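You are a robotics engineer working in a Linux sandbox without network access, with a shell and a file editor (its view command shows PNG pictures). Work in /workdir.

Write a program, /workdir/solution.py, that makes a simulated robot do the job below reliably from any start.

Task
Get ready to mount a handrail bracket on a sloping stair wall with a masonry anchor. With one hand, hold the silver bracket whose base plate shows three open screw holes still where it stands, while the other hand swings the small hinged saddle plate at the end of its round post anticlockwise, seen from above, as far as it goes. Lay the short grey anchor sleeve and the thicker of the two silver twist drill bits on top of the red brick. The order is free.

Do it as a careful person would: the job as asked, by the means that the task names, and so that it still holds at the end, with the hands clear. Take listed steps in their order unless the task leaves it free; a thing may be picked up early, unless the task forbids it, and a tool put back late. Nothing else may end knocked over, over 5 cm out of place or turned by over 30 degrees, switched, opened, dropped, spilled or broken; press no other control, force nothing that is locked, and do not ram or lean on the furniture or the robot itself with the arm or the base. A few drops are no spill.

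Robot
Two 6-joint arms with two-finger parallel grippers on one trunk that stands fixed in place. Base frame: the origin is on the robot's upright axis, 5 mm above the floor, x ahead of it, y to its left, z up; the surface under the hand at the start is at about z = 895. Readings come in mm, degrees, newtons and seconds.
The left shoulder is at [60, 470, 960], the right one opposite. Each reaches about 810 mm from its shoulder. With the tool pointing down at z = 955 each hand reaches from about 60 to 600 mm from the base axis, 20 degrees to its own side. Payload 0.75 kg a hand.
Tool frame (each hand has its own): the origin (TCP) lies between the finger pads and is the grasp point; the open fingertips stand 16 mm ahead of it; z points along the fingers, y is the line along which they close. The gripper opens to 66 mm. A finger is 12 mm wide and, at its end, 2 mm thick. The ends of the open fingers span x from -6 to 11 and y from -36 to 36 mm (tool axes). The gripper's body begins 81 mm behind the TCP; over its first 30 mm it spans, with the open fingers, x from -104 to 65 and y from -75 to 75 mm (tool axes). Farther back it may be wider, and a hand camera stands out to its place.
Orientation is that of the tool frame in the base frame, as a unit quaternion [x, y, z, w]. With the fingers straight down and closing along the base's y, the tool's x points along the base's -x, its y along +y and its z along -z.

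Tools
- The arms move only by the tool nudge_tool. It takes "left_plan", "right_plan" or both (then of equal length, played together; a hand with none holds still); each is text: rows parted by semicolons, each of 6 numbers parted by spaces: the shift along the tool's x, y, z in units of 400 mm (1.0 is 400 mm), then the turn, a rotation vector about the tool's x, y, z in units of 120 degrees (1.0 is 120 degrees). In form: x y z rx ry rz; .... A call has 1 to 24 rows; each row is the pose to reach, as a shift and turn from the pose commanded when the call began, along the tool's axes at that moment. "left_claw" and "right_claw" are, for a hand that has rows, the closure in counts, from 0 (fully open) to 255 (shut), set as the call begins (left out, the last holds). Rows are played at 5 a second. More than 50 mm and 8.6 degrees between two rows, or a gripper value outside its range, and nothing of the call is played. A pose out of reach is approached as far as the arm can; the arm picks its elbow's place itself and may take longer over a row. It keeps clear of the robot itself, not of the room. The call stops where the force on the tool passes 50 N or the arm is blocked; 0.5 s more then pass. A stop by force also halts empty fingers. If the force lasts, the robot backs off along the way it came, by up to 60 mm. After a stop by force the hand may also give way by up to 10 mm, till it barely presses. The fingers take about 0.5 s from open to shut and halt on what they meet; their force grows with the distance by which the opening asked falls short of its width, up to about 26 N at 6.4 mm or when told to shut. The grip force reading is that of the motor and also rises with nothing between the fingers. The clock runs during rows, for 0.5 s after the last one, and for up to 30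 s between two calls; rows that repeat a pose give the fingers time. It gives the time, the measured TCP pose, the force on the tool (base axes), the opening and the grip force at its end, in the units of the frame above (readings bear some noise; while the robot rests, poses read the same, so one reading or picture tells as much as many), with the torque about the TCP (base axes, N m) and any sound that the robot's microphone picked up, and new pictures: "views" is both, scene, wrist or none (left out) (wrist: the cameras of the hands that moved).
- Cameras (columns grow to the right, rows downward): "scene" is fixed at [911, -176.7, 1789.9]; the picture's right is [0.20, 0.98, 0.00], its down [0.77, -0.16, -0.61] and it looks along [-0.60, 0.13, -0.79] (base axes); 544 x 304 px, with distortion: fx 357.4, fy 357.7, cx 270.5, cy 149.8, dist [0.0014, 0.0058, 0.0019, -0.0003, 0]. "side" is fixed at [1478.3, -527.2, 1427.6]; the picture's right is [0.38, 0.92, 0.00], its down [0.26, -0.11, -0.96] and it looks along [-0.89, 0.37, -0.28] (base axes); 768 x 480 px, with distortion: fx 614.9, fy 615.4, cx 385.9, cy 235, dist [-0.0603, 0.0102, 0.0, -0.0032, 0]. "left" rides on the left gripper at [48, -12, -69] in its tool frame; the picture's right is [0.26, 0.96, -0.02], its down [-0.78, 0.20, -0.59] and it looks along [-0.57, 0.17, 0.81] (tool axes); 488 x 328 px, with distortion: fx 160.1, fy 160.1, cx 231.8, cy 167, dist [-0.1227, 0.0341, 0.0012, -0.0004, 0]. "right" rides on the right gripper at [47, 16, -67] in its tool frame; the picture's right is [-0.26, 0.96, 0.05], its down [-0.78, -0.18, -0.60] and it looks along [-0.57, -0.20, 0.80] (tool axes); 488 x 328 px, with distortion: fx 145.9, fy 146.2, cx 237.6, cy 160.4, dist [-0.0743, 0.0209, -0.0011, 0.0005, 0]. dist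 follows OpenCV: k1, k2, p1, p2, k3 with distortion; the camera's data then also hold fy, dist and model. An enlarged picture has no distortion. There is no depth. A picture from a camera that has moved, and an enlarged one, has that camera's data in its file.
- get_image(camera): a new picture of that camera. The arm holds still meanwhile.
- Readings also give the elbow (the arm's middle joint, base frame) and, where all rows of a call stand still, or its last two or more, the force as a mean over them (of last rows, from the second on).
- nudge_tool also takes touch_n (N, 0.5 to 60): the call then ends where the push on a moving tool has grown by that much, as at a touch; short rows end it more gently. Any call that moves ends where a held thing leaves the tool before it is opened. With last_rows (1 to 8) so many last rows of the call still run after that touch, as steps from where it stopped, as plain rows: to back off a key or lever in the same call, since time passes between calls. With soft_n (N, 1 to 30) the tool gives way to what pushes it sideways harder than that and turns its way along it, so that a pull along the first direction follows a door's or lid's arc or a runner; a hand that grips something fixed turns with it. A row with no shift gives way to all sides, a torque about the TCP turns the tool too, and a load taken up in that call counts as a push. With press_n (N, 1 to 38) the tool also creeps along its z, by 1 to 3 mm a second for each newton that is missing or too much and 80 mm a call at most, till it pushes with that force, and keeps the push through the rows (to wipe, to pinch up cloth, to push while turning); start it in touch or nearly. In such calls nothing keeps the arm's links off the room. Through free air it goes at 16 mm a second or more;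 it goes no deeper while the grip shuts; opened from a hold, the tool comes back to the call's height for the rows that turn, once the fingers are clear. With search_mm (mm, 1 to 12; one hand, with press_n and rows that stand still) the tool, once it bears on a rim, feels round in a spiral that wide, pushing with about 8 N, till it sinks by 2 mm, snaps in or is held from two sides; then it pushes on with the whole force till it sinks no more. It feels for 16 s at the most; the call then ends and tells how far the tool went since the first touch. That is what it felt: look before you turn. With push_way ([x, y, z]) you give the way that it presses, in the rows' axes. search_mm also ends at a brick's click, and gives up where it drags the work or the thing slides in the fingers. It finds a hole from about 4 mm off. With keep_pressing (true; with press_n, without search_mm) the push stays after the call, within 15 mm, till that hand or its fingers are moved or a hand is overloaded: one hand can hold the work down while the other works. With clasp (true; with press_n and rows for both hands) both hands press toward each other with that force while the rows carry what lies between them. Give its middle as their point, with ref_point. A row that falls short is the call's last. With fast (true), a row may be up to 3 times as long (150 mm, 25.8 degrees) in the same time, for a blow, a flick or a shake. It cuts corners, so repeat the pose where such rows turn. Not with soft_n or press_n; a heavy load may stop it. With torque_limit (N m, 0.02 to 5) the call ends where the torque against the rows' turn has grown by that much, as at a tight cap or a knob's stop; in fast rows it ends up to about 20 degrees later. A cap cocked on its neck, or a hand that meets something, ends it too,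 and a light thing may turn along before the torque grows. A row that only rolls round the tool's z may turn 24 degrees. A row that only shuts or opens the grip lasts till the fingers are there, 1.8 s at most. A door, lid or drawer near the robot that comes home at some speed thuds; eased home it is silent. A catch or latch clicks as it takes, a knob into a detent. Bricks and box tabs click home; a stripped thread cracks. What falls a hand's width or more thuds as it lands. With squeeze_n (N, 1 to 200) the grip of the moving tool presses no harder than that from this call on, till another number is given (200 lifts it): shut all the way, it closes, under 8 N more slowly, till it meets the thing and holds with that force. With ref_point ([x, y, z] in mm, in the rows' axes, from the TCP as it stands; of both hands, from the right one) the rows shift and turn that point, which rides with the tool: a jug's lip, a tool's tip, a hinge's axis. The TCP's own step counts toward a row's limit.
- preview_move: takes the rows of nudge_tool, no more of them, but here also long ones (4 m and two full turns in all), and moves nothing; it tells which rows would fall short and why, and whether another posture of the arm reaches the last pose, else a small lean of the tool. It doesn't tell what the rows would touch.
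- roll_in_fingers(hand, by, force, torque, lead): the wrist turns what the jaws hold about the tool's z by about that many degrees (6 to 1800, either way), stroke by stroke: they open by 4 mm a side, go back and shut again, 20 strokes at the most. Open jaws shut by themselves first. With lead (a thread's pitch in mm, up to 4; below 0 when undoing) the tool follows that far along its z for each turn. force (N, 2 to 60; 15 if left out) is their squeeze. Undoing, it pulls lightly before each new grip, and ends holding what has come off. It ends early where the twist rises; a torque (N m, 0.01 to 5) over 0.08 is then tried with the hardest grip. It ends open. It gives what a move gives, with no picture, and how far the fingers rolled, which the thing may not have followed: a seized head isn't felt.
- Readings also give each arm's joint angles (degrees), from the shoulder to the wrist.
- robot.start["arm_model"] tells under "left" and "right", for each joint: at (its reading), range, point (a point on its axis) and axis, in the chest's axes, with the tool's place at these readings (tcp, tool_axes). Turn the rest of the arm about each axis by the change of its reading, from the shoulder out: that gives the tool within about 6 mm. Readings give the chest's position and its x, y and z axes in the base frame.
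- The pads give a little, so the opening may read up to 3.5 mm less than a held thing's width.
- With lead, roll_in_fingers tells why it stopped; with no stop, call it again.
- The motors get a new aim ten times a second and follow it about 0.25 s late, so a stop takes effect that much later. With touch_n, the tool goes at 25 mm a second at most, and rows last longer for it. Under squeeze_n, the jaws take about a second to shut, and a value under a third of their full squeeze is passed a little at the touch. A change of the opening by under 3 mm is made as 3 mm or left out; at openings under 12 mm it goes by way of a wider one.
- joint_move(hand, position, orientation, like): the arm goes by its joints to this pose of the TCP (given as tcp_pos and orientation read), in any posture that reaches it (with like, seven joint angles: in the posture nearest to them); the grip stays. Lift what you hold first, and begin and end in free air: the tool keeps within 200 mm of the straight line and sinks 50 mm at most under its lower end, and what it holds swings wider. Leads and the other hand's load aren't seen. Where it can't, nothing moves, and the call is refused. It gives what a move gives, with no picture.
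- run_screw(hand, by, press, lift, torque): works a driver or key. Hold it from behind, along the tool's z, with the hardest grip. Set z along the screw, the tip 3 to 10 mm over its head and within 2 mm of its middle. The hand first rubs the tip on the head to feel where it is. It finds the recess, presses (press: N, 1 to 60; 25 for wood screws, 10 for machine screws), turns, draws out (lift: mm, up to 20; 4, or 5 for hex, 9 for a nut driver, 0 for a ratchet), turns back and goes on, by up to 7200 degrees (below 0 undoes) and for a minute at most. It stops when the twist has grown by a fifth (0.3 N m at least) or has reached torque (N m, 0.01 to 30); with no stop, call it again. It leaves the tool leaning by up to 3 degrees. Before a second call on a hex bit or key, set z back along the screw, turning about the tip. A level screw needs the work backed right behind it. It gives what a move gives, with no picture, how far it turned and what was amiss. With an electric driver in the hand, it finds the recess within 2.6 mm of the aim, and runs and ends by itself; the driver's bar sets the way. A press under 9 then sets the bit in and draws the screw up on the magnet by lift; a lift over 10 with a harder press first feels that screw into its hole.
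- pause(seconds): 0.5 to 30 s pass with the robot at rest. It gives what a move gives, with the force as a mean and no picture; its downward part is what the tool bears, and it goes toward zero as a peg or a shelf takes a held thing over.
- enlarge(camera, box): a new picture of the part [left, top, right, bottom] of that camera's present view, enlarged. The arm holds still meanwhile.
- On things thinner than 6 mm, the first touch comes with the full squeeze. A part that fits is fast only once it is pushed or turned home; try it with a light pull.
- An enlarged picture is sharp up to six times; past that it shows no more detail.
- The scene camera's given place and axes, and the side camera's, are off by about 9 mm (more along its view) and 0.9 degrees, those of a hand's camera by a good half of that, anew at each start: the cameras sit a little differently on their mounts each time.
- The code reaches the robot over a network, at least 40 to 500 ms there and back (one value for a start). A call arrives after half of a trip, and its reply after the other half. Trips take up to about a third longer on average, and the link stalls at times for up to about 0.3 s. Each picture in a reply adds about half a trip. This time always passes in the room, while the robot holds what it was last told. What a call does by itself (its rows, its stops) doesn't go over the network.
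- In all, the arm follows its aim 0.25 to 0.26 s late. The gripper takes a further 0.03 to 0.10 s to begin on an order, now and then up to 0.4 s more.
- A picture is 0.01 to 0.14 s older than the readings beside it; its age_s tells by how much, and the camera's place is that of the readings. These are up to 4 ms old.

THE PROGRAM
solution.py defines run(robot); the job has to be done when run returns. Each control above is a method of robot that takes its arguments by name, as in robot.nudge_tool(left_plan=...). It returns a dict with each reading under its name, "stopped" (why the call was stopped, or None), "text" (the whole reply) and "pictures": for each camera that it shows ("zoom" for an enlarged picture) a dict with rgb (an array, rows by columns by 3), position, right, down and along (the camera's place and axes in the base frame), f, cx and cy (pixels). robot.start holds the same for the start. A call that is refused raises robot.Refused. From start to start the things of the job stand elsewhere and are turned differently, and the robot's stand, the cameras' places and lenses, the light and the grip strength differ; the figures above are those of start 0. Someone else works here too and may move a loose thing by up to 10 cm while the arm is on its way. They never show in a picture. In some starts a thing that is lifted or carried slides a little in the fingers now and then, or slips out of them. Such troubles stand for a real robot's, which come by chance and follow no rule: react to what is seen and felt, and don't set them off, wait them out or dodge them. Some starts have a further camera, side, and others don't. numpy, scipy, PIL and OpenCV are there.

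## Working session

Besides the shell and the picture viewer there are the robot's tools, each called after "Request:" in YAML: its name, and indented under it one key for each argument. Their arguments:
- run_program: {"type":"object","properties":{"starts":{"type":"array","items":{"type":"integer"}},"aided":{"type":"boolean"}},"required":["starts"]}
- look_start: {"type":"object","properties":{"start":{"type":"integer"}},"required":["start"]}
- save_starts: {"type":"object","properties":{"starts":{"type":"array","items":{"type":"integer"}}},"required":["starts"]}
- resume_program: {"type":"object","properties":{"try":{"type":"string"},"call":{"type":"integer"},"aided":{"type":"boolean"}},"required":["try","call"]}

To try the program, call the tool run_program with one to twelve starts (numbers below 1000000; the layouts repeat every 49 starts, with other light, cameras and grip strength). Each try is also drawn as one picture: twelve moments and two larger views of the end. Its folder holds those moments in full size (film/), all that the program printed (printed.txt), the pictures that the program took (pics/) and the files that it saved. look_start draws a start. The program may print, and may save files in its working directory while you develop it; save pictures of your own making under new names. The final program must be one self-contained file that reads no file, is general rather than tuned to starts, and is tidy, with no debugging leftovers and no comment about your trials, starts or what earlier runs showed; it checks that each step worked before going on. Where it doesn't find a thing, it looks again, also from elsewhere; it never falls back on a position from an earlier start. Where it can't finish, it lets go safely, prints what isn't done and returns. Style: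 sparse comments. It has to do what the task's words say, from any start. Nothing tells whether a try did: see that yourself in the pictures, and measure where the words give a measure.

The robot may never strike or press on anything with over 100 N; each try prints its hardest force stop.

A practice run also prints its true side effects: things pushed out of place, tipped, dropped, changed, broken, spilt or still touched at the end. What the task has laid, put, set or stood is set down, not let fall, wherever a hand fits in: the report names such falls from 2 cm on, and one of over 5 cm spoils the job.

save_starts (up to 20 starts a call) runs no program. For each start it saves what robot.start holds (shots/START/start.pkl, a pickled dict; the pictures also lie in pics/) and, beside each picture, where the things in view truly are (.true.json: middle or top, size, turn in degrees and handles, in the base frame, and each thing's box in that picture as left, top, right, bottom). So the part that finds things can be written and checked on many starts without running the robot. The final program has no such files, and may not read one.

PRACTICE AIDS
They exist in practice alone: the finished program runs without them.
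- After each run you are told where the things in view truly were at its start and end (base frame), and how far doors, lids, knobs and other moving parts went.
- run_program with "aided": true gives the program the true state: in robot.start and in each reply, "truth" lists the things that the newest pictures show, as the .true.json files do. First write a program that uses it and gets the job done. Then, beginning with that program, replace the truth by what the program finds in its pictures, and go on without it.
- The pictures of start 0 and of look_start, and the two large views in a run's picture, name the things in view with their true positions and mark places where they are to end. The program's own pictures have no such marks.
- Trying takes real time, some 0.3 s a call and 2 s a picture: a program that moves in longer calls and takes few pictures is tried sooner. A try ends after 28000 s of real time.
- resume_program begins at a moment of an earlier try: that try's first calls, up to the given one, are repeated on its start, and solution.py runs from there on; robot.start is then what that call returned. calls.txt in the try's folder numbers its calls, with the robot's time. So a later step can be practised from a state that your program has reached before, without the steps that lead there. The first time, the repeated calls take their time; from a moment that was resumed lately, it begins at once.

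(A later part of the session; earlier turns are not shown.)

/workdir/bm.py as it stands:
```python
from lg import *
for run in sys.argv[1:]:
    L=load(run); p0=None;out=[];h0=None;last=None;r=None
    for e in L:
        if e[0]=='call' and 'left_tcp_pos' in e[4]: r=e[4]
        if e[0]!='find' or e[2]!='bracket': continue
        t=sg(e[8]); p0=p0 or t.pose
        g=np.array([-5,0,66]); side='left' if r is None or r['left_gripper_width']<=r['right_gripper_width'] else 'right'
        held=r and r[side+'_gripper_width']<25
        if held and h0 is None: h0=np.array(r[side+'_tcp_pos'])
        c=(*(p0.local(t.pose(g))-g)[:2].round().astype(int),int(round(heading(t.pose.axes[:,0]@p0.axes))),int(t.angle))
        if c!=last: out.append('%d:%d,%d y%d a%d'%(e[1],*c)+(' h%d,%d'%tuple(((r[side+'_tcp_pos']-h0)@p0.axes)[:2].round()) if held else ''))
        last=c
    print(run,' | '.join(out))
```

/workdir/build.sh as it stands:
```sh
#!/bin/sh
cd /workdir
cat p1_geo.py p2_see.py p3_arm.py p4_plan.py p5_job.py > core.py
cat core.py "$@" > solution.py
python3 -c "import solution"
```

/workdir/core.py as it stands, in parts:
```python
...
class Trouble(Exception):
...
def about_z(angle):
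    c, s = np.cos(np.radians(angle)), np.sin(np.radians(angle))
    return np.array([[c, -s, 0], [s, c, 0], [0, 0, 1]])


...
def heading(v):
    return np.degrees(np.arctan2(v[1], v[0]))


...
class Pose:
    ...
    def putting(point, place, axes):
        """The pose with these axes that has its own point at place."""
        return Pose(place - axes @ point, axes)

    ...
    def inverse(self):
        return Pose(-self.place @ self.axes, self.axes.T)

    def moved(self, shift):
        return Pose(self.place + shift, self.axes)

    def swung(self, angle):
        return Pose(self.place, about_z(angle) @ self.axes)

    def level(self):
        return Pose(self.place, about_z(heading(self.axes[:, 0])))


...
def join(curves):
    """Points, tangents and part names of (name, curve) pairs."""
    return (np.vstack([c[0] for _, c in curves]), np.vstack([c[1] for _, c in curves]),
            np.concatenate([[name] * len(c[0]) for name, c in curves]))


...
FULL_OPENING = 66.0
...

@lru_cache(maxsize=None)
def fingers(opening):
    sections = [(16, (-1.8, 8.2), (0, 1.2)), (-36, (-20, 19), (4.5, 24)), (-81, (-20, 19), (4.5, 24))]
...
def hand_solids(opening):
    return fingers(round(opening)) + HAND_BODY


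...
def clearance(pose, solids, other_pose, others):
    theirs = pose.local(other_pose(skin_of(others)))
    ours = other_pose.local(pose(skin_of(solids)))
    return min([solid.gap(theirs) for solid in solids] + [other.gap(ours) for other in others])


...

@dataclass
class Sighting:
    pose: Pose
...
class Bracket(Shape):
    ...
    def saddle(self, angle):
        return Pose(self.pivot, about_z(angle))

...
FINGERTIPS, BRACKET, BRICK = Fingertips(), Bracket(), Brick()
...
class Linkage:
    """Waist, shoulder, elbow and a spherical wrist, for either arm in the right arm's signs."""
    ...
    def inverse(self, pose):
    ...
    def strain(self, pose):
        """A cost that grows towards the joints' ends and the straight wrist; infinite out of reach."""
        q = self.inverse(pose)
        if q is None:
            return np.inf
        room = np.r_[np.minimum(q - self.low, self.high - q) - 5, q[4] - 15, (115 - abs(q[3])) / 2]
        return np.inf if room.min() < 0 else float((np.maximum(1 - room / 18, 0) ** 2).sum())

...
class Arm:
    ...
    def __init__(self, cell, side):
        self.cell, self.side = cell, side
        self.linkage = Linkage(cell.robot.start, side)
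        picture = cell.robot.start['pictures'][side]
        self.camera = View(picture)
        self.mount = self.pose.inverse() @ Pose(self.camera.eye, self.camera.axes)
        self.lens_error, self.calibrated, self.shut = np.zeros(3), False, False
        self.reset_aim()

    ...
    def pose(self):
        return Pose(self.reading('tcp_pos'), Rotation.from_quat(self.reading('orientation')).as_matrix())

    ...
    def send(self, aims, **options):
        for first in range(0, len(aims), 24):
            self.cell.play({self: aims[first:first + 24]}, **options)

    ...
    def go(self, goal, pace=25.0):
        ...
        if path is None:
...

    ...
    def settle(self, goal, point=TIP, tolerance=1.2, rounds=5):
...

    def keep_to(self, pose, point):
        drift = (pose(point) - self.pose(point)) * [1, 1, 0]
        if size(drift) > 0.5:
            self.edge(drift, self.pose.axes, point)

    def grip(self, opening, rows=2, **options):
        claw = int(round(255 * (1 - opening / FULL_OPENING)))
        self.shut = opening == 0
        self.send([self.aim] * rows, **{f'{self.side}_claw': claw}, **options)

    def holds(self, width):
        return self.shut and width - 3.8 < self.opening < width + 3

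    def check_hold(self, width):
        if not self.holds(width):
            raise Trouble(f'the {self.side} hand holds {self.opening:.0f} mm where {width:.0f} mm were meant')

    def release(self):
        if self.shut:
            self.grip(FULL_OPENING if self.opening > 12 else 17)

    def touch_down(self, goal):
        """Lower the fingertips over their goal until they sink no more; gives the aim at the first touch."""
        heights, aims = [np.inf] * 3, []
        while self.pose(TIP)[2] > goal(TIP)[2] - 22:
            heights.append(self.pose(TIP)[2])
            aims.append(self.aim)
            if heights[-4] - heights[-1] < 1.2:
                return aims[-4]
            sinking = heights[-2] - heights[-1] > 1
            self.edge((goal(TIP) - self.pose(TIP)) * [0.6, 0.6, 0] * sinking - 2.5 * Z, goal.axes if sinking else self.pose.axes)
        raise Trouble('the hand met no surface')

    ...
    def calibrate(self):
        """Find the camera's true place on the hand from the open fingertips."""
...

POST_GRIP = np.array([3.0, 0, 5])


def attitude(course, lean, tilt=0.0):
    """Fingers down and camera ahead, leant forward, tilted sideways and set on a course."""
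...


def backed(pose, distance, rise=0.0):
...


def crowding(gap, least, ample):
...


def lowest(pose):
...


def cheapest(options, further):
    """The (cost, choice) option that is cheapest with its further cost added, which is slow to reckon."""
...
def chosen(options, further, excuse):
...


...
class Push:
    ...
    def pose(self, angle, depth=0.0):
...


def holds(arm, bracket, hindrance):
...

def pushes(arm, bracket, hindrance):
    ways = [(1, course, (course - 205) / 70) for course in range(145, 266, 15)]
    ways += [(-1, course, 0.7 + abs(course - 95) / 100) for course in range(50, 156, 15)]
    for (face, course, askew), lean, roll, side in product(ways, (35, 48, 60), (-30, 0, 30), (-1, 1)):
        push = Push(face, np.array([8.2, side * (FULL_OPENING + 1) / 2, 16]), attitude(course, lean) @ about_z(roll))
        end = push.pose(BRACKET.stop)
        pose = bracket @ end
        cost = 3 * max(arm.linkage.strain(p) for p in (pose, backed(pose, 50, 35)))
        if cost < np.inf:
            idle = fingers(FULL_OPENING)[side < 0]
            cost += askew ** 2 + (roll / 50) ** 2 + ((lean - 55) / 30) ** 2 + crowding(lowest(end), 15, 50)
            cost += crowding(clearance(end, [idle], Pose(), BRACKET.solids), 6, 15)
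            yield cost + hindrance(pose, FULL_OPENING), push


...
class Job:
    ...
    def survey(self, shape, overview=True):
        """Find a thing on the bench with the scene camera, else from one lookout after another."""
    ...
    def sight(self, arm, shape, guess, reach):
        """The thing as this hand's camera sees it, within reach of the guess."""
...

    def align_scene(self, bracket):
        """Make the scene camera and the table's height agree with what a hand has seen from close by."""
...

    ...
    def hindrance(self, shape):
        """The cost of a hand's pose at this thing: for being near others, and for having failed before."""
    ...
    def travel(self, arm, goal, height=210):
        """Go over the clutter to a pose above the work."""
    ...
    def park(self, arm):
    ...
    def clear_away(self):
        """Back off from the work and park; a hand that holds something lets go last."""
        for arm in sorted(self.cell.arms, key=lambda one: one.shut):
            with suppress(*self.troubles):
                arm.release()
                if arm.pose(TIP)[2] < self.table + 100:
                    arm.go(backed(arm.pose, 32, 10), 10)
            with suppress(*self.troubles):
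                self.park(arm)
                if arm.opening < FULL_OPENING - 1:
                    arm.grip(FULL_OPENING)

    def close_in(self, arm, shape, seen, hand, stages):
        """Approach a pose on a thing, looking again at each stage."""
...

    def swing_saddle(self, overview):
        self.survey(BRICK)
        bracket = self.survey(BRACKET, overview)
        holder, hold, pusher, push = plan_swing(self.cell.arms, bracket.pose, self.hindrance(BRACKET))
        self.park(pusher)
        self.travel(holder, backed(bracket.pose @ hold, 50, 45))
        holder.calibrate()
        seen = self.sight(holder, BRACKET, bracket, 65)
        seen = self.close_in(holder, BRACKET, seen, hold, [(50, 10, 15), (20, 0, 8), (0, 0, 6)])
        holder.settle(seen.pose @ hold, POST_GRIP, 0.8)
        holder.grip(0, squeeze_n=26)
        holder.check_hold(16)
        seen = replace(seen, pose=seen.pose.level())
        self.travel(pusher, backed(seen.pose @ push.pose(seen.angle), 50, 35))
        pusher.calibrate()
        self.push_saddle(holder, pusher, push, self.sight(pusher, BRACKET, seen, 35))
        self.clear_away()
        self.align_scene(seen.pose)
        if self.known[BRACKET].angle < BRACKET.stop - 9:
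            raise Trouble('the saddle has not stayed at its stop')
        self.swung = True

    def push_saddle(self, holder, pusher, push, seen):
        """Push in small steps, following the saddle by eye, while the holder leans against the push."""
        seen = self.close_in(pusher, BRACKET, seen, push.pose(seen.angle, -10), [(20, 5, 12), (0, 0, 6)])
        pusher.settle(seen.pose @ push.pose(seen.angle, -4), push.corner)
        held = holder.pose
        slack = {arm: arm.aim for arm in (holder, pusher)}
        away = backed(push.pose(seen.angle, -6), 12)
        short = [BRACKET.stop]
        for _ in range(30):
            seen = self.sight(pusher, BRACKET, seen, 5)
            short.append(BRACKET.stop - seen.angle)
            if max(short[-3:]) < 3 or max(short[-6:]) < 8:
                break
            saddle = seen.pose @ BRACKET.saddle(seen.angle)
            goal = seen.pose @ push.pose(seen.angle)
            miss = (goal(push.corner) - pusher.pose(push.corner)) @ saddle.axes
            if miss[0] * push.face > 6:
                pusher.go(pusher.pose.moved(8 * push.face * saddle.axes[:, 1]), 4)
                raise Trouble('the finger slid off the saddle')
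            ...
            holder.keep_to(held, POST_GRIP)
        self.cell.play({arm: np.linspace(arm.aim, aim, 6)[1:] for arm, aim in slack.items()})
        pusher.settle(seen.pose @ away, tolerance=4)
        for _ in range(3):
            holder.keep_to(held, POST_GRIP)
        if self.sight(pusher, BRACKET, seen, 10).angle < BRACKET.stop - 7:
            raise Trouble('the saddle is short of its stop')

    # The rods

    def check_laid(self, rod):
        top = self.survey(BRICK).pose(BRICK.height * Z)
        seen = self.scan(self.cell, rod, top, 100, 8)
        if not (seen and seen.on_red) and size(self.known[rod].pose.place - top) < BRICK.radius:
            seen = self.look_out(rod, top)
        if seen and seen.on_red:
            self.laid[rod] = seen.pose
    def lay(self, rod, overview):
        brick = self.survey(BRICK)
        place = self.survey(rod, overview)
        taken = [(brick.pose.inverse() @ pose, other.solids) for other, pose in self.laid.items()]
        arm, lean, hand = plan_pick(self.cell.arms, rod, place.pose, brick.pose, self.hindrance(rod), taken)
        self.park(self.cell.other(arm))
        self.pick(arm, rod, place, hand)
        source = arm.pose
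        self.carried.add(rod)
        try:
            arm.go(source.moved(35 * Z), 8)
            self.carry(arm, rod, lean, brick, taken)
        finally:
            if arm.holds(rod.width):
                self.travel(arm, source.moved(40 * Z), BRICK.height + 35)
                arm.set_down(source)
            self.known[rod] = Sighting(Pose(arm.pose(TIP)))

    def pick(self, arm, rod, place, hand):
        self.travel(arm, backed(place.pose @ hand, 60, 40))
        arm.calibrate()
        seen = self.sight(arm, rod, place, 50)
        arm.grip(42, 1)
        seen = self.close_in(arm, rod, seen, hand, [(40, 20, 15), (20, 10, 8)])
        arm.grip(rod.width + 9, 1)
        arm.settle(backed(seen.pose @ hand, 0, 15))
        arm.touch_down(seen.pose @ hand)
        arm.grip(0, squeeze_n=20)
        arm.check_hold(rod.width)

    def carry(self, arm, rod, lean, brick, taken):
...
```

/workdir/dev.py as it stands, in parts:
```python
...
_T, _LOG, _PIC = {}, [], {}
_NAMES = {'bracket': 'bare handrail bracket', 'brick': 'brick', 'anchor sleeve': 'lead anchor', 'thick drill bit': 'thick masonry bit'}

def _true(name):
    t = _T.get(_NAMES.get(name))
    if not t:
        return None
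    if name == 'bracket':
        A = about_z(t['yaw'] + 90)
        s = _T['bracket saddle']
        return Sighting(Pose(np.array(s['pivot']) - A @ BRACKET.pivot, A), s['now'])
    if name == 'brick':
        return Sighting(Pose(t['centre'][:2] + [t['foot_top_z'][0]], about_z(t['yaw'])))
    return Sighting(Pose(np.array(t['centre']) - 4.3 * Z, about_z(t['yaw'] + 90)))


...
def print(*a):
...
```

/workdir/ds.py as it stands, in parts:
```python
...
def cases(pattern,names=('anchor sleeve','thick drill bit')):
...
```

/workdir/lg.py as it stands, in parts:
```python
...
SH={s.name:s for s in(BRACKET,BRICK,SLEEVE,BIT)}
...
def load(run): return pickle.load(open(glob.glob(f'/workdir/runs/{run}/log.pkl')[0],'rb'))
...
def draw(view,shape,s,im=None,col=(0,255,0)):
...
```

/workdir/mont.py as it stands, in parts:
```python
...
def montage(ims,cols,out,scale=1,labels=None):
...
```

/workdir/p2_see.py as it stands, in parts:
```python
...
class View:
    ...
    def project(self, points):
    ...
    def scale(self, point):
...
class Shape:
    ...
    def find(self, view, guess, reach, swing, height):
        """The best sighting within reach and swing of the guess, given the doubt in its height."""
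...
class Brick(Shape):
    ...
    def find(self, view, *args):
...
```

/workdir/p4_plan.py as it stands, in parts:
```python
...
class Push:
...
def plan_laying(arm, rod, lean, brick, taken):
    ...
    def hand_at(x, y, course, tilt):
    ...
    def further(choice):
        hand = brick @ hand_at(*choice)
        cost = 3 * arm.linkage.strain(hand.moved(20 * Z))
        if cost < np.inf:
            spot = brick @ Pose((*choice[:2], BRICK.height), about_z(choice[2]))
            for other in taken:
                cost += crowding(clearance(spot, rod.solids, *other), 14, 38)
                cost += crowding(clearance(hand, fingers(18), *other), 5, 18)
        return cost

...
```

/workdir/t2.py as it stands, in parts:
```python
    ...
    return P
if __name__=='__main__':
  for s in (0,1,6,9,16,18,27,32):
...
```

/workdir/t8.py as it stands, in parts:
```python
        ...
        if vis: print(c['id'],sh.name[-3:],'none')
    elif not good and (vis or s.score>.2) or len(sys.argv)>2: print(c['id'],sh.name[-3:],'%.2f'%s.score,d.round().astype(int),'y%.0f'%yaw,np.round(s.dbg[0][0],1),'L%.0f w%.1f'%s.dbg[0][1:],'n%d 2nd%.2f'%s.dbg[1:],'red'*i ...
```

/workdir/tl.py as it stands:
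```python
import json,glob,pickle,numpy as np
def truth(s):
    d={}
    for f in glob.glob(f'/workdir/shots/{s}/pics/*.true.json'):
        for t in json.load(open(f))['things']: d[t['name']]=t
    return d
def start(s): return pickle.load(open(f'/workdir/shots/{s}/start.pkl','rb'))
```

```bash
cd /workdir && python3 - <<'E'
s=open('p4_plan.py').read()
s=s.replace('''        hand = brick @ hand_at(*choice)
        cost = 3 * arm.linkage.strain(hand.moved(20 * Z))
        if cost < np.inf:
            spot = brick @ Pose(''','''        hand = hand_at(*choice)
        cost = 3 * arm.linkage.strain((brick @ hand).moved(20 * Z))
        if cost < np.inf:
            spot = Pose(''')
open('p4_plan.py','w').write(s)
E
./build.sh dev.py; python3 bm.py 010_start2 010_start18 010_start32 010_start6; for s in 2 18 6; do echo == $s; grep -B2 '^bracket:' runs/010_start$s/dev.txt | cut -c1-60; done
```

```text
010_start2 9:0,0 y0 a0 | 30:1,2 y-1 a0 h0,0 | 45:-1,3 y-1 a0 h-1,1 | 48:-1,2 y0 a0 h-1,1 | 51:-2,2 y1 a0 h-2,1 | 54:-3,2 y2 a0 h-3,1 | 57:-3,3 y2 a2 h-3,1 | 60:14,-6 y-4 a15 h4,-2 | 73:15,-3 y-5 a15 | 106:14,-3 y-5 a15 h12,0 | 112:13,-2 y-5 a15 h11,1 | 115:13,-2 y-5 a19 h11,1 | 118:20,-5 y-7 a34 h18,-3 | 150:20,-7 y-6 a34 h22,-6 | 165:20,-6 y-7 a34 h22,-6 | 171:19,-6 y-8 a34 h21,-6 | 177:18,-6 y-9 a35 h20,-6 | 180:24,-8 y-11 a40 h25,-8 | 186:20,-6 y-10 a40 h22,-6
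010_start18 9:0,0 y0 a0 | 27:1,0 y-1 a0 h0,0 | 29:1,1 y-3 a0 h0,0 | 41:-1,1 y-3 a0 h-2,1 | 44:-3,3 y-3 a1 h-4,1 | 47:-3,3 y-3 a5 h-4,1 | 50:14,-4 y-4 a40 h13,-4 | 64:14,0 y-7 a40 | 84:14,-1 y-8 a40 h40,-4 | 86:15,-1 y-8 a40 h40,-4 | 95:14,0 y-8 a40 h39,-3
010_start32 9:0,0 y0 a0 | 30:1,-1 y0 a0 h0,0 | 40:-1,1 y0 a0 h-1,0 | 46:-4,1 y0 a0 h-4,1 | 49:-4,1 y0 a7 h-4,1 | 52:2,-3 y1 a40 h2,-1 | 55:4,-3 y-1 a39 h5,-2 | 58:4,-2 y-2 a39 h5,-2 | 65:0,-1 y-2 a38 h0,0
010_start6 9:0,0 y0 a0 | 35:2,-2 y-3 a0 h0,0 | 51:2,0 y-3 a0 h-1,1 | 54:1,-1 y-2 a0 h-1,1 | 57:0,0 y-2 a0 h-1,2 | 63:-2,0 y1 a0 h-3,3 | 72:-2,1 y1 a0 h-2,4 | 75:-4,0 y3 a0 h-2,4 | 78:-4,-1 y3 a0 h-3,2 | 84:-8,-1 y4 a0 h-3,2 | 87:-9,-3 y4 a0 h-1,1 | 90:-16,-11 y5 a0 h3,-5 | 93:-21,-11 y4 a0 h4,-5 | 96:-23,-11 y3 a0 h4,-4 | 99:-25,-12 y2 a0 h3,-6 | 102:-29,-9 y-1 a1 h2,-4 | 105:-31,-5 y-3 a1 h1,-1 | 107:-31,-4 y-3 a1 h0,0 | 110:-35,-2 y-3 a1 h-1,3 | 113:-36,-2 y-2 a1 h-2,3 | 116:-38,-3 y0 a1 h-4,4 | 119:-38,-2 y1 a1 h-3,4 | 122:-40,-2 y2 a1 h-3,5 | 125:-43,-3 y2 a1 h-3,4 | 128:-45,-3 y2 a1 h-3,4 | 137:-46,-6 y-1 a1 h-1,0 | 151:-41,-4 y-6 a1 | 179:-40,-3 y-11 a1 h-38,-5 | 187:-40,-4 y-10 a1 h-38,-5 | 195:-40,-3 y-10 a1 h-39,-4 | 201:-42,-3 y-9 a1 h-40,-4 | 204:-44,-2 y-9 a1 h-42,-3 | 207:-44,1 y-10 a1 h-41,-1 | 210:-45,1 y-8 a1 h-42,-1 | 213:-47,1 y-5 a1 h-42,0 | 216:-47,0 y-3 a1 h-42,-1 | 219:-47,-1 y-2 a1 h-42,-1 | 222:-50,-3 y-2 a1 h-41,-3 | 225:-52,-5 y-2 a1 h-38,-5 | 228:-55,-6 y-2 a2 h-36,-8 | 231:-57,-8 y-2 a2 h-35,-7 | 234:-61,-8 y-2 a2 h-35,-8 | 237:-65,-9 y-3 a2 h-36,-9 | 240:-66,-8 y-3 a2 h-38,-8 | 243:-67,-6 y-4 a2 h-38,-6 | 246:-67,-4 y-4 a2 h-39,-5 | 249:-71,-3 y-4 a2 h-40,-3 | 252:-72,-2 y-5 a2 h-40,-3 | 255:-77,-4 y-4 a2 h-39,-4 | 258:-77,-6 y-4 a2 h-40,-5 | 261:-81,-6 y-4 a2 h-39,-5 | 264:-80,-6 y-4 a2 h-38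,-6 | 267:-83,-6 y-4 a2 h-37,-6 | 270:-84,-6 y-4 a2 h-37,-6 | 273:-87,-7 y-5 a3 h-37,-6 | 287:-64,-15 y-12 a3 | 309:-64,-14 y-13 a3 h-63,-12 | 321:-65,-14 y-13 a3 h-64,-12 | 324:-65,-13 y-13 a3 h-64,-12 | 327:-67,-14 y-12 a3 h-65,-11 | 330:-67,-13 y-12 a3 h-65,-10 | 333:-66,-11 y-12 a3 h-65,-10 | 336:-68,-11 y-11 a3 h-65,-9 | 339:-70,-11 y-10 a3 h-66,-9 | 342:-72,-13 y-9 a3 h-64,-12 | 345:-74,-12 y-8 a3 h-65,-11 | 348:-77,-13 y-8 a3 h-63,-13 | 351:-79,-11 y-9 a3 h-62,-13 | 354:-80,-10 y-9 a3 h-63,-13 | 357:-81,-9 y-9 a3 h-64,-12 | 360:-82,-10 y-8 a3 h-65,-10 | 363:-83,-9 y-8 a3 h-65,-10 | 366:-84,-7 y-8 a3 h-66,-9 | 369:-84,-7 y-7 a3 h-65,-8 | 372:-86,-7 y-6 a3 h-65,-8 | 375:-86,-8 y-7 a4 h-65,-10 | 378:-89,-9 y-6 a4 h-65,-10 | 381:-91,-9 y-6 a4 h-66,-11 | 384:-94,-9 y-7 a4 h-66,-11 | 387:-95,-7 y-7 a4 h-66,-10 | 390:-97,-6 y-7 a4 h-65,-9 | 393:-100,-9 y-6 a4 h-65,-11 | 396:-101,-7 y-7 a4 h-65,-11 | 402:-103,-6 y-7 a4 h-65,-10 | 411:-108,-4 y-12 a4 h-64,-12 | 426:-103,-5 y-11 a4 | 458:-101,-5 y-15 a4 h-95,-7 | 476:-102,-5 y-14 a4 h-95,-6 | 479:-104,-4 y-12 a4 h-97,-5 | 482:-105,-4 y-12 a5 h-97,-5 | 485:-105,-3 y-12 a5 h-98,-5 | 491:-107,-3 y-9 a5 h-98,-3 | 494:-109,-2 y-10 a5 h-98,-3 | 497:-109,-3 y-10 a5 h-98,-4 | 503:-110,-3 y-9 a6 h-98,-4 | 506:-110,-2 y-9 a6 h-99,-4 | 509:-111,-2 y-8 a7 h-100,-3 | 512:-115,0 y-8 a7 h-98,-2 | 515:-118,-2 y-9 a7 h-98,-3 | 521:-119,-1 y-9 a7 h-99,-2 | 527:-118,-1 y-8 a7 h-99,-2 | 530:-118,-2 y-9 a7 h-99,-5 | 533:-118,-4 y-8 a7 h-99,-5 | 539:-117,-5 y-8 a7 h-97,-7 | 542:-117,-3 y-8 a7 h-97,-6 | 545:-116,-4 y-9 a7 h-97,-6 | 548:-116,-4 y-10 a13 h-96,-6 | 551:-115,-5 y-10 a23 h-95,-7 | 572:-179,48 y-9 a37 | 592:-180,49 y-9 a37 h-176,50 | 612:-180,49 y-10 a37 h-177,51 | 632:-179,49 y-10 a37
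== 2
 57 bracket s0.65 d[ 4 -1  0] y1 a3/3 0.2s
 60 bracket s0.48 d[13  3 -8] y4 a11/15 0.2s
bracket: the right hand does not see the bracket where it wa
--
115 bracket s0.78 d[2 0 4] y1 a20/19 0.2s
118 bracket s0.68 d[ 0 -2  4] y2 a36/35 0.2s
bracket: the finger slid off the saddle
== 18
 47 bracket s0.61 d[-4 -1 -7] y2 a8/6 0.2s
 50 bracket s0.40 d[ 9  9 -7] y0 a40/40 0.2s
bracket: the right hand does not see the bracket where it wa
== 6
128 bracket s0.64 d[  4 -25 -22] y1 a-1/1 0.2s
137 bracket s0.76 d[  7 -16 -18] y-2 a4/2 0.2s
bracket: the saddle is short of its stop
--
270 bracket s0.58 d[ 15 -20 -16] y-2 a3/3 0.2s
273 bracket s0.45 d[ 13 -15 -16] y3 a0/3 0.2s
bracket: the right hand does not see the bracket where it wa
--
402 bracket s0.65 d[ -6  15 -10] y-3 a11/5 0.2s
411 bracket s0.27 d[-15   5 -16] y7 a-3/5 0.2s
bracket: the right hand does not see the bracket where it wa
--
548 bracket s0.67 d[  5  -5 -14] y3 a7/14 0.2s
551 bracket s0.67 d[  5  -5 -13] y3 a18/23 0.2s
bracket: row 1 steps farther than a row can; nothing moved
```

```bash
cd /workdir
cat > t11.py <<'E'
from core import *
from tl import *
import sys,time
class A: pass
def setup(s):
    st=start(s); T=truth(s); arms=[]
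    for side in('left','right'):
        a=A(); a.side=side; a.linkage=Linkage(st,side); arms.append(a)
    ax=about_z(T['bare handrail bracket']['yaw']+90); br=Pose(np.array(T['bracket saddle']['pivot'])-ax@BRACKET.pivot,ax)
    t=T['brick']; brick=Pose(t['centre'][:2]+[t['foot_top_z'][0]],about_z(t['yaw']))
    return arms,br,brick,T
def twists(arm,bracket,hind):
    for facing,lean,askew,tilt in product((1,-1),range(-20,71,15),range(-30,61,10),range(-40,41,10)):
        hand=Pose.putting([3,0,9],np.array([7,0,8]),attitude(90+90*facing-askew,facing*lean,tilt))
        ps=[bracket@BRACKET.saddle(a)@hand for a in(0,46)]
        cost=3*max(arm.linkage.strain(p) for p in ps+[backed(ps[0],40,25),backed(ps[1],25,5)])
        if cost<np.inf:
            off=np.degrees(np.arccos(abs(hand.axes[1,1])))
            cost+=(facing<0)*.5+(off/15)**2+((lean-35)/50)**2+crowding(lowest(BRACKET.saddle(0)@hand),15,50)
            yield cost,(hand,facing,lean,askew,tilt)
if __name__=='__main__':
  R=[]
  for s in range(38):
    arms,br,brick,T=setup(s)
    hind=lambda p,o:12*crowding(clearance(p,hand_solids(o),brick,BRICK.solids),-10,26)
    def between(c):
        _,hold,_,tw=c
        return crowding(min(clearance(hold,hand_solids(16),BRACKET.saddle(a)@tw[0],hand_solids(44)) for a in(0,46)),12,40)+hind(br@BRACKET.saddle(46)@tw[0],44)
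    out=''
    for h,p in(arms,arms[::-1]):
        opts=sorted([(a+b,(h,hold,p,tw)) for (a,hold),(b,tw) in product(holds(h,br,hind),twists(p,br,hind))],key=lambda o:o[0])[:600]
        c,ch=cheapest(opts,between)
        out+=' | '+('%.1f %s'%(c,ch[3][1:]) if ch else '-')
    R.append((heading(br.axes[:,0])%360,s,br(BRACKET.pivot)[:2].astype(int),out))
  for r in sorted(R,key=lambda r:r[0]): print('%.0f'%r[0],*r[1:])
E
time python3 t11.py | tr -d ',' | tr -s ' '
```

```text
202 23 [282 102] | 0.9 (-1 40 0 0) | -
206 16 [ 347 -116] | 3.0 (1 25 0 10) | 11.0 (1 -5 10 -40)
209 19 [321 59] | 0.9 (-1 40 0 0) | -
210 9 [406 80] | 2.1 (1 40 0 0) | -
222 32 [ 316 -144] | 2.8 (1 40 10 0) | 17.1 (-1 -20 0 40)
227 18 [334 -63] | 1.1 (1 40 0 -10) | -
228 21 [310 22] | 0.6 (1 40 0 0) | -
230 30 [316 118] | 0.6 (1 40 0 0) | -
231 5 [297 -33] | 0.8 (1 40 0 0) | -
236 27 [353 -71] | 1.5 (-1 25 0 0) | -
238 7 [336 44] | 0.9 (-1 40 0 0) | -
243 20 [303 90] | 0.9 (-1 40 0 0) | -
243 37 [333 133] | 1.3 (1 40 10 -10) | -
250 2 [279 50] | 0.9 (-1 40 0 0) | -
260 6 [ 344 -184] | 0.8 (1 40 0 0) | -
260 31 [380 47] | 1.1 (1 40 0 -10) | -
262 0 [295 75] | 0.9 (1 40 0 0) | -
265 13 [445 4] | 2.4 (-1 55 10 10) | -
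267 12 [408 24] | 1.4 (1 40 10 -10) | -
267 25 [354 -58] | 0.6 (1 40 0 0) | -
273 8 [320 -24] | 0.6 (1 40 0 0) | -
273 26 [401 8] | 1.5 (1 40 10 -10) | -
274 10 [377 -50] | 0.8 (1 40 0 -10) | -
275 17 [451 -12] | 3.1 (1 40 10 -20) | -
276 14 [372 51] | 2.5 (1 40 10 -20) | -
276 22 [347 66] | 2.0 (1 40 10 -10) | -
281 15 [361 -2] | 1.2 (1 40 10 -10) | -
282 28 [323 44] | 1.4 (1 40 10 -10) | -
285 4 [357 35] | 2.5 (1 40 10 -20) | -
295 29 [359 42] | 4.1 (1 40 20 -20) | -
301 3 [445 27] | 7.9 (1 10 10 -30) | -
306 1 [398 -4] | 5.1 (1 10 10 -20) | -
311 36 [422 157] | 26.9 (-1 55 60 40) | -
318 34 [420 103] | 11.9 (1 -5 10 -40) | -
322 33 [415 86] | 10.5 (1 -5 10 -40) | -
326 35 [419 112] | 13.7 (1 -20 -10 -40) | -
333 11 [433 154] | - | 10.8 (1 10 0 30)
333 24 [422 28] | 8.3 (1 -5 10 -30) | -
real	0m23.125s
user	0m22.670s
sys	0m0.101s
```

```bash
cd /workdir && cp p4_plan.py p4_push.txt && cp p5_job.py p5_push.txt && python3 - <<'E'
s=open('p4_plan.py').read()
a=s.index('@dataclass\nclass Push'); b=s.index('def holds(')
s=s[:a]+s[b:]
a=s.index('def pushes('); b=s.index('@lru_cache(maxsize=None)\ndef pinch')
s=s[:a]+'''def twists(arm, bracket, angles, hindrance):
    """Grips across the saddle, in its own frame: from edge to edge or, when tilted, from corner to corner."""
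    for facing, lean, tilt, askew in product((1, -1), range(-15, 61, 15), range(-48, 49, 12), (-10, 0, 10, 20)):
        spot = np.array([7.5, 0, np.clip(14.8 - 13.3 * np.tan(np.radians(abs(tilt))), 0, 8)])
        twist = Pose.putting(SADDLE_GRIP, spot, attitude(90 + 90 * facing - askew, facing * lean, tilt))
        first, last = (bracket @ BRACKET.saddle(angle) @ twist for angle in angles)
        cost = 3 * max(arm.linkage.strain(p) for p in (backed(first, 45, 25), first, last, backed(last, 32, 10)))
        if cost < np.inf:
            cost += (facing < 0) * 0.7 + (askew / 12) ** 2 + (tilt / 50) ** 2 + ((lean - 25) / 50) ** 2
            cost += crowding(lowest(BRACKET.saddle(0) @ twist), 15, 50)
            yield cost + max(hindrance(pose, FULL_OPENING) for pose in (first, last)), twist


def plan_swing(arms, bracket, hindrance):
    """Holder, hold, turner and twist."""
    def between(choice):
        _, hold, _, twist = choice
        return max(crowding(clearance(hold, hand_solids(16), BRACKET.saddle(angle) @ twist, hand_solids(FULL_OPENING)), 15, 45)
                   for angle in angles)

    angles = bracket.angle, BRACKET.stop + OVERTURN
    options = [(a + b, (holder, hold, turner, twist)) for holder, turner in (arms, arms[::-1]) for (a, hold), (b, twist)
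               in product(holds(holder, bracket.pose, hindrance), twists(turner, bracket.pose, angles, hindrance))]
    return chosen(options, between, 'it is not within reach of both hands')


'''+s[b:]
s=s.replace("POST_GRIP = np.array([3.0, 0, 5])\n","POST_GRIP, SADDLE_GRIP = np.array([3.0, 0, 5]), np.array([3.0, 0, 7.5])\nOVERTURN = 7.0\n")
open('p4_plan.py','w').write(s)

s=open('p5_job.py').read()
a=s.index('    def swing_saddle('); b=s.index('    # The rods')
s=s[:a]+'''    def swing_saddle(self, overview):
        self.survey(BRICK)
        bracket = self.survey(BRACKET, overview)
        holder, hold, turner, twist = plan_swing(self.cell.arms, bracket, self.hindrance(BRACKET))
        self.park(turner)
        self.travel(holder, backed(bracket.pose @ hold, 50, 45))
        holder.calibrate()
        seen = self.sight(holder, BRACKET, bracket, 65)
        seen = self.close_in(holder, BRACKET, seen, hold, [(50, 10, 15), (20, 0, 8), (0, 0, 6)])
        holder.settle(seen.pose @ hold, POST_GRIP, 0.8)
        holder.clasp(12, 19)
        seen = replace(seen, pose=seen.pose.level())
        self.turn_saddle(turner, twist, seen)
        self.clear_away()
        self.align_scene(seen.pose)
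        if self.known[BRACKET].angle < BRACKET.stop - 9:
            raise Trouble('the saddle has not stayed at its stop')
        self.swung = True

    def turn_saddle(self, arm, twist, seen):
        """Turn a little past the stop, which the give of the wrists takes up."""
        self.travel(arm, backed(seen.pose @ BRACKET.saddle(seen.angle) @ twist, 45, 25))
        arm.calibrate()
        seen = self.sight(arm, BRACKET, seen, 35)
        seen = self.close_in(arm, BRACKET, seen, BRACKET.saddle(seen.angle) @ twist, [(25, 5, 15), (5, 0, 8), (0, 0, 6)])
        for _ in range(2):
            arm.settle(seen.pose @ BRACKET.saddle(seen.angle) @ twist, SADDLE_GRIP, 0.8)
            arm.clasp(21, 44)
            pivot = Pose(seen.pose(BRACKET.pivot))
            hand, swing = pivot.inverse() @ arm.pose, max(BRACKET.stop - seen.angle, 0) + OVERTURN
            for angle in np.linspace(0, swing, int(swing / 8) + 2)[1:]:
                arm.go(pivot.swung(angle) @ hand)
                PEEK(self, arm, seen, angle)
            arm.release()
            seen = self.sight(arm, BRACKET, replace(seen, angle=BRACKET.stop), 15)
            if seen.angle > BRACKET.stop - 5:
                return
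        raise Trouble('the saddle is short of its stop')

'''+s[b:]
s=s.replace('''        arm.grip(0, squeeze_n=20)
        arm.check_hold(rod.width)
''','''        arm.clasp(rod.width - 3.8, rod.width + 3)
''').replace('arm.check_hold(rod.width)','arm.check_hold()').replace('arm.holds(rod.width)','arm.holds')
s=s.replace("key=lambda one: one.shut)","key=lambda one: -one.opening)")
open('p5_job.py','w').write(s)

s=open('p3_arm.py').read()
a=s.index('    def keep_to('); b=s.index('    def touch_down(')
s=s[:a]+'''    def grip(self, opening, rows=2, **options):
        claw = int(round(255 * (1 - opening / FULL_OPENING)))
        self.send([self.aim] * rows, **{f'{self.side}_claw': claw}, **options)

    def clasp(self, thinnest, thickest):
        self.load = thinnest, thickest
        self.grip(0, squeeze_n=26)
        self.check_hold()

    @property
    def holds(self):
        return self.load is not None and self.load[0] < self.opening < self.load[1]

    def check_hold(self):
        if not self.holds:
            raise Trouble(f'the {self.side} hand has no proper hold, at {self.opening:.0f} mm')

    def release(self):
        if self.load:
            self.load = None
            self.grip(FULL_OPENING if self.opening > 12 else 17)

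'''+s[b:]
s=s.replace("self.calibrated, self.shut = np.zeros(3), False, False","self.calibrated, self.load = np.zeros(3), False, None")
open('p3_arm.py','w').write(s)
open('dev.py','a').write('''

def PEEK(job, arm, seen, angle):
    with suppress(Trouble):
        job.sight(arm, BRACKET, replace(seen, angle=seen.angle + angle), 10)
''')
E
./build.sh dev.py; cat > t11.py <<'E'
from core import *
import core
from tl import *
import sys,time
class A: pass
def setup(s):
    st=start(s); T=truth(s); arms=[]
    for side in('left','right'):
        a=A(); a.side=side; a.linkage=Linkage(st,side); arms.append(a)
    ax=about_z(T['bare handrail bracket']['yaw']+90); br=Pose(np.array(T['bracket saddle']['pivot'])-ax@BRACKET.pivot,ax)
    t=T['brick']; brick=Pose(t['centre'][:2]+[t['foot_top_z'][0]],about_z(t['yaw']))
    return arms,br,brick,T
core.chosen=lambda o,f,e:cheapest(o,f)
if __name__=='__main__':
  R=[]
  for s in range(39):
    arms,br,brick,T=setup(s); t0=time.time()
    hind=lambda p,o:12*crowding(clearance(p,hand_solids(o),brick,BRICK.solids),-10,26)
    c,ch=plan_swing(arms,Sighting(br),hind)
    R.append((heading(br.axes[:,0])%360,'%d c%.1f %s %.0fs'%(s,c,ch and ch[0].side[0]+' f%d t%.0f a%.0f'%(-np.sign(ch[3].axes[0,0]),np.degrees(np.arcsin(abs(ch[3].axes[2,1]))),np.degrees(np.arcsin(abs(ch[3].axes[0,1])))),time.time()-t0)))
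  print(' | '.join('%.0f:%s'%r for r in sorted(R)))
E
python3 t11.py; grep -A60 'left the tool' runs/010_start6/dev.txt | grep -v brick | cut -c1-45 | head -24;  grep -B5 'left the tool' runs/010_start6/dev.txt | cut -c1-45
```

```text
202:23 c1.6 l f1 t24 a0 0s | 206:16 c3.0 l f1 t48 a0 1s | 209:19 c1.6 l f1 t0 a0 0s | 210:9 c3.4 l f1 t0 a10 1s | 222:32 c2.8 l f1 t48 a0 1s | 227:18 c1.3 l f1 t12 a0 0s | 228:21 c0.9 l f1 t24 a0 0s | 230:30 c0.9 l f1 t12 a0 0s | 231:5 c1.0 l f1 t24 a0 0s | 236:27 c1.6 l f1 t24 a0 0s | 238:7 c0.9 l f1 t24 a0 0s | 243:20 c0.9 l f1 t24 a0 0s | 243:37 c1.4 l f1 t24 a0 0s | 250:2 c1.2 l f1 t24 a0 0s | 260:31 c1.3 l f1 t12 a0 0s | 260:6 c1.1 l f1 t12 a0 0s | 262:0 c1.2 l f1 t0 a0 0s | 265:13 c0.9 l f1 t24 a0 0s | 267:12 c0.9 l f1 t24 a0 0s | 267:25 c0.9 l f1 t24 a0 0s | 273:26 c0.9 l f1 t24 a0 0s | 273:8 c0.9 l f1 t24 a0 0s | 274:10 c0.9 l f1 t12 a0 0s | 275:17 c1.5 l f1 t36 a0 0s | 276:14 c1.2 l f1 t24 a0 0s | 276:22 c0.9 l f1 t24 a0 0s | 281:15 c0.9 l f1 t24 a0 0s | 282:28 c0.9 l f1 t24 a0 0s | 285:4 c1.2 l f1 t24 a0 0s | 295:29 c1.4 l f1 t36 a0 0s | 301:3 c2.9 l f1 t36 a8 0s | 306:1 c2.6 l f1 t48 a0 1s | 311:36 cinf None 0s | 318:34 c4.0 l f1 t48 a7 0s | 322:33 c3.7 l f1 t48 a7 0s | 324:38 cinf None 0s | 326:35 c4.9 l f-1 t48 a0 0s | 333:11 c13.3 r f1 t24 a18 0s | 333:24 c4.2 l f1 t48 a0 1s
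anchor sleeve: a move fell short: stopped in 
752  sleeve s0.00 d[148 -39  72] y34 a0/0 0.1
757 ill bit s0.00 d[ -75 -139  -41] y66 a0/0 
767 ill bit s0.58 d[ 10 -15  -6] y-0 a0/0 0.4
773  sleeve s0.00 d[-70  14  57] y-75 a0/0 0.
780  sleeve s0.29 d[ 15 -15   2] y-1 a0/0 0.3
787  sleeve s0.33 d[-10 -12   7] y-22 a0/0 0.
794  sleeve s0.00 d[-91  26   6] y34 a0/0 0.3
802  sleeve s0.00 d[ 142 -322   23] y-65 a0/0
809  sleeve s0.06 d[ 12 -27   6] y-14 a0/0 0.
817  sleeve s0.01 d[ 34 378  18] y-56 a0/0 0.
824  sleeve s0.70 d[-231  167    4] y80 a0/0 
830  sleeve s0.00 d[-231  167    4] y80 a0/0 
anchor sleeve: the right hand does not see th
837  sleeve s0.00 d[148 -39  72] y34 a0/0 0.2
842 ill bit s0.00 d[ -75 -139  -41] y66 a0/0 
852 ill bit s0.57 d[ 10 -15  -6] y-0 a0/0 0.4
861  sleeve s0.64 d[-311  215    5] y-20 a0/0
865  sleeve s0.00 d[-311  215    5] y-20 a0/0
anchor sleeve: the left hand does not see the
871  sleeve s0.00 d[ 81 -62  93] y26 a0/0 0.1
876 ill bit s0.00 d[ -75 -138  -40] y65 a0/0 
886 ill bit s0.55 d[ 11 -15  -7] y-0 a0/0 0.4
892  sleeve s0.00 d[-311  215    6] y34 a0/0 
713  sleeve s0.00 d[ 8 -7 -5] y-4 a0/0 0.2s
721  sleeve s1.00 d[  8 -23   5] y-1 a0/0 0.3
726  sleeve s0.99 d[ -1 -11  -1] y-2 a0/0 0.1
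730  sleeve s0.33 d[-2 -3 -7] y-5 a0/0 0.0s
732  sleeve s0.36 d[ -3   3 -10] y-5 a0/0 0.0
anchor sleeve: a move fell short: stopped in 
```

```bash
cd /workdir && cat > cv.py <<'E'
# cv.py RUN:n,n[s] ... crops round truth (s: round seen), re-running the finder
from ds import *
ims=[];lab=[]
for arg in sys.argv[1:]:
    run,ns=arg.split(':'); ns=ns.split(',')
    for c in cases('0%s_start%s'%tuple(run.split('.')),SH):
        n=c['id'].split(':')[1]
        if n not in ns and n+'s' not in ns: continue
        v,sh=c['view'],c['shape']; s=sh.find(v,c['guess'],*c['args'])
        d=getattr(s,'dbg',None)
        print(c['id'],c['cam'],'%.2f'%s.score,(s.pose.place-c['true'].pose.place).round(),d and (np.round(d[0][0],1).tolist(),'L%.0f w%.1f'%d[0][1:]))
        im=np.ascontiguousarray(v.rgb.clip(0,255)[...,::-1]).astype(np.uint8)
        if sh.bulky: draw(v,sh,s,im)
        else:
            for u in v.project(s.pose(np.array([X,-X])*sh.radius+sh.middle)): cv2.circle(im,tuple(int(x) for x in u),3,(0,255,0),-1)
        p=(s if n+'s' in ns else c['true']).pose(sh.middle); k=130/(v.scale(p)*(sh.radius+28)); u=v.project(p)
        ims.append(cv2.warpAffine(im,np.array([[k,0,140-k*u[0]],[0,k,140-k*u[1]]]),(280,280))); lab.append(c['id']+' %.2f'%s.score)
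montage(ims,min(len(ims),5),'v/a.png',1,lab)
E
python3 cv.py 10.6:713,726,730,732,780,787,824s,861s,757,767
```

```text
10.6:713 scene 0.00 [ 8. -7. -5.] ([0.1, 0.8, 0.1, 0.3, 1.0, 1.0, 1.0], 'L27 w7.5')
10.6:726 right 0.99 [ -1. -11.  -0.] ([1.0, 1.0, 1.0, 1.0, 1.0, 1.0, 1.0], 'L37 w8.5')
10.6:730 right 0.33 [-2. -3. -7.] ([0.7, 0.4, 1.0, 1.0, 1.0, 1.0, 1.0], 'L33 w7.0')
10.6:732 right 0.36 [ -3.   3. -10.] ([0.9, 0.4, 1.0, 1.0, 1.0, 1.0, 1.0], 'L35 w6.9')
10.6:757 scene 0.00 [ -75. -139.  -41.] ([0.0, 1.0, 1.0, 1.0, 1.0, 1.0, 1.0], 'L52 w7.6')
10.6:767 right 0.58 [ 10. -15.  -6.] ([0.6, 1.0, 1.0, 1.0, 1.0, 1.0, 1.0], 'L92 w7.8')
10.6:780 right 0.28 [ 15. -15.   2.] ([0.8, 1.0, 0.4, 0.8, 1.0, 1.0, 1.0], 'L35 w9.3')
10.6:787 left 0.31 [-10. -12.   7.] ([1.0, 1.0, 0.3, 1.0, 1.0, 1.0, 1.0], 'L38 w10.1')
10.6:824 left 0.69 [-231.  166.    4.] ([0.9, 1.0, 0.9, 0.8, 1.0, 1.0, 1.0], 'L36 w10.5')
10.6:861 left 0.63 [-311.  215.    5.] ([1.0, 1.0, 1.0, 1.0, 0.8, 1.0, 0.8], 'L37 w8.3')
```

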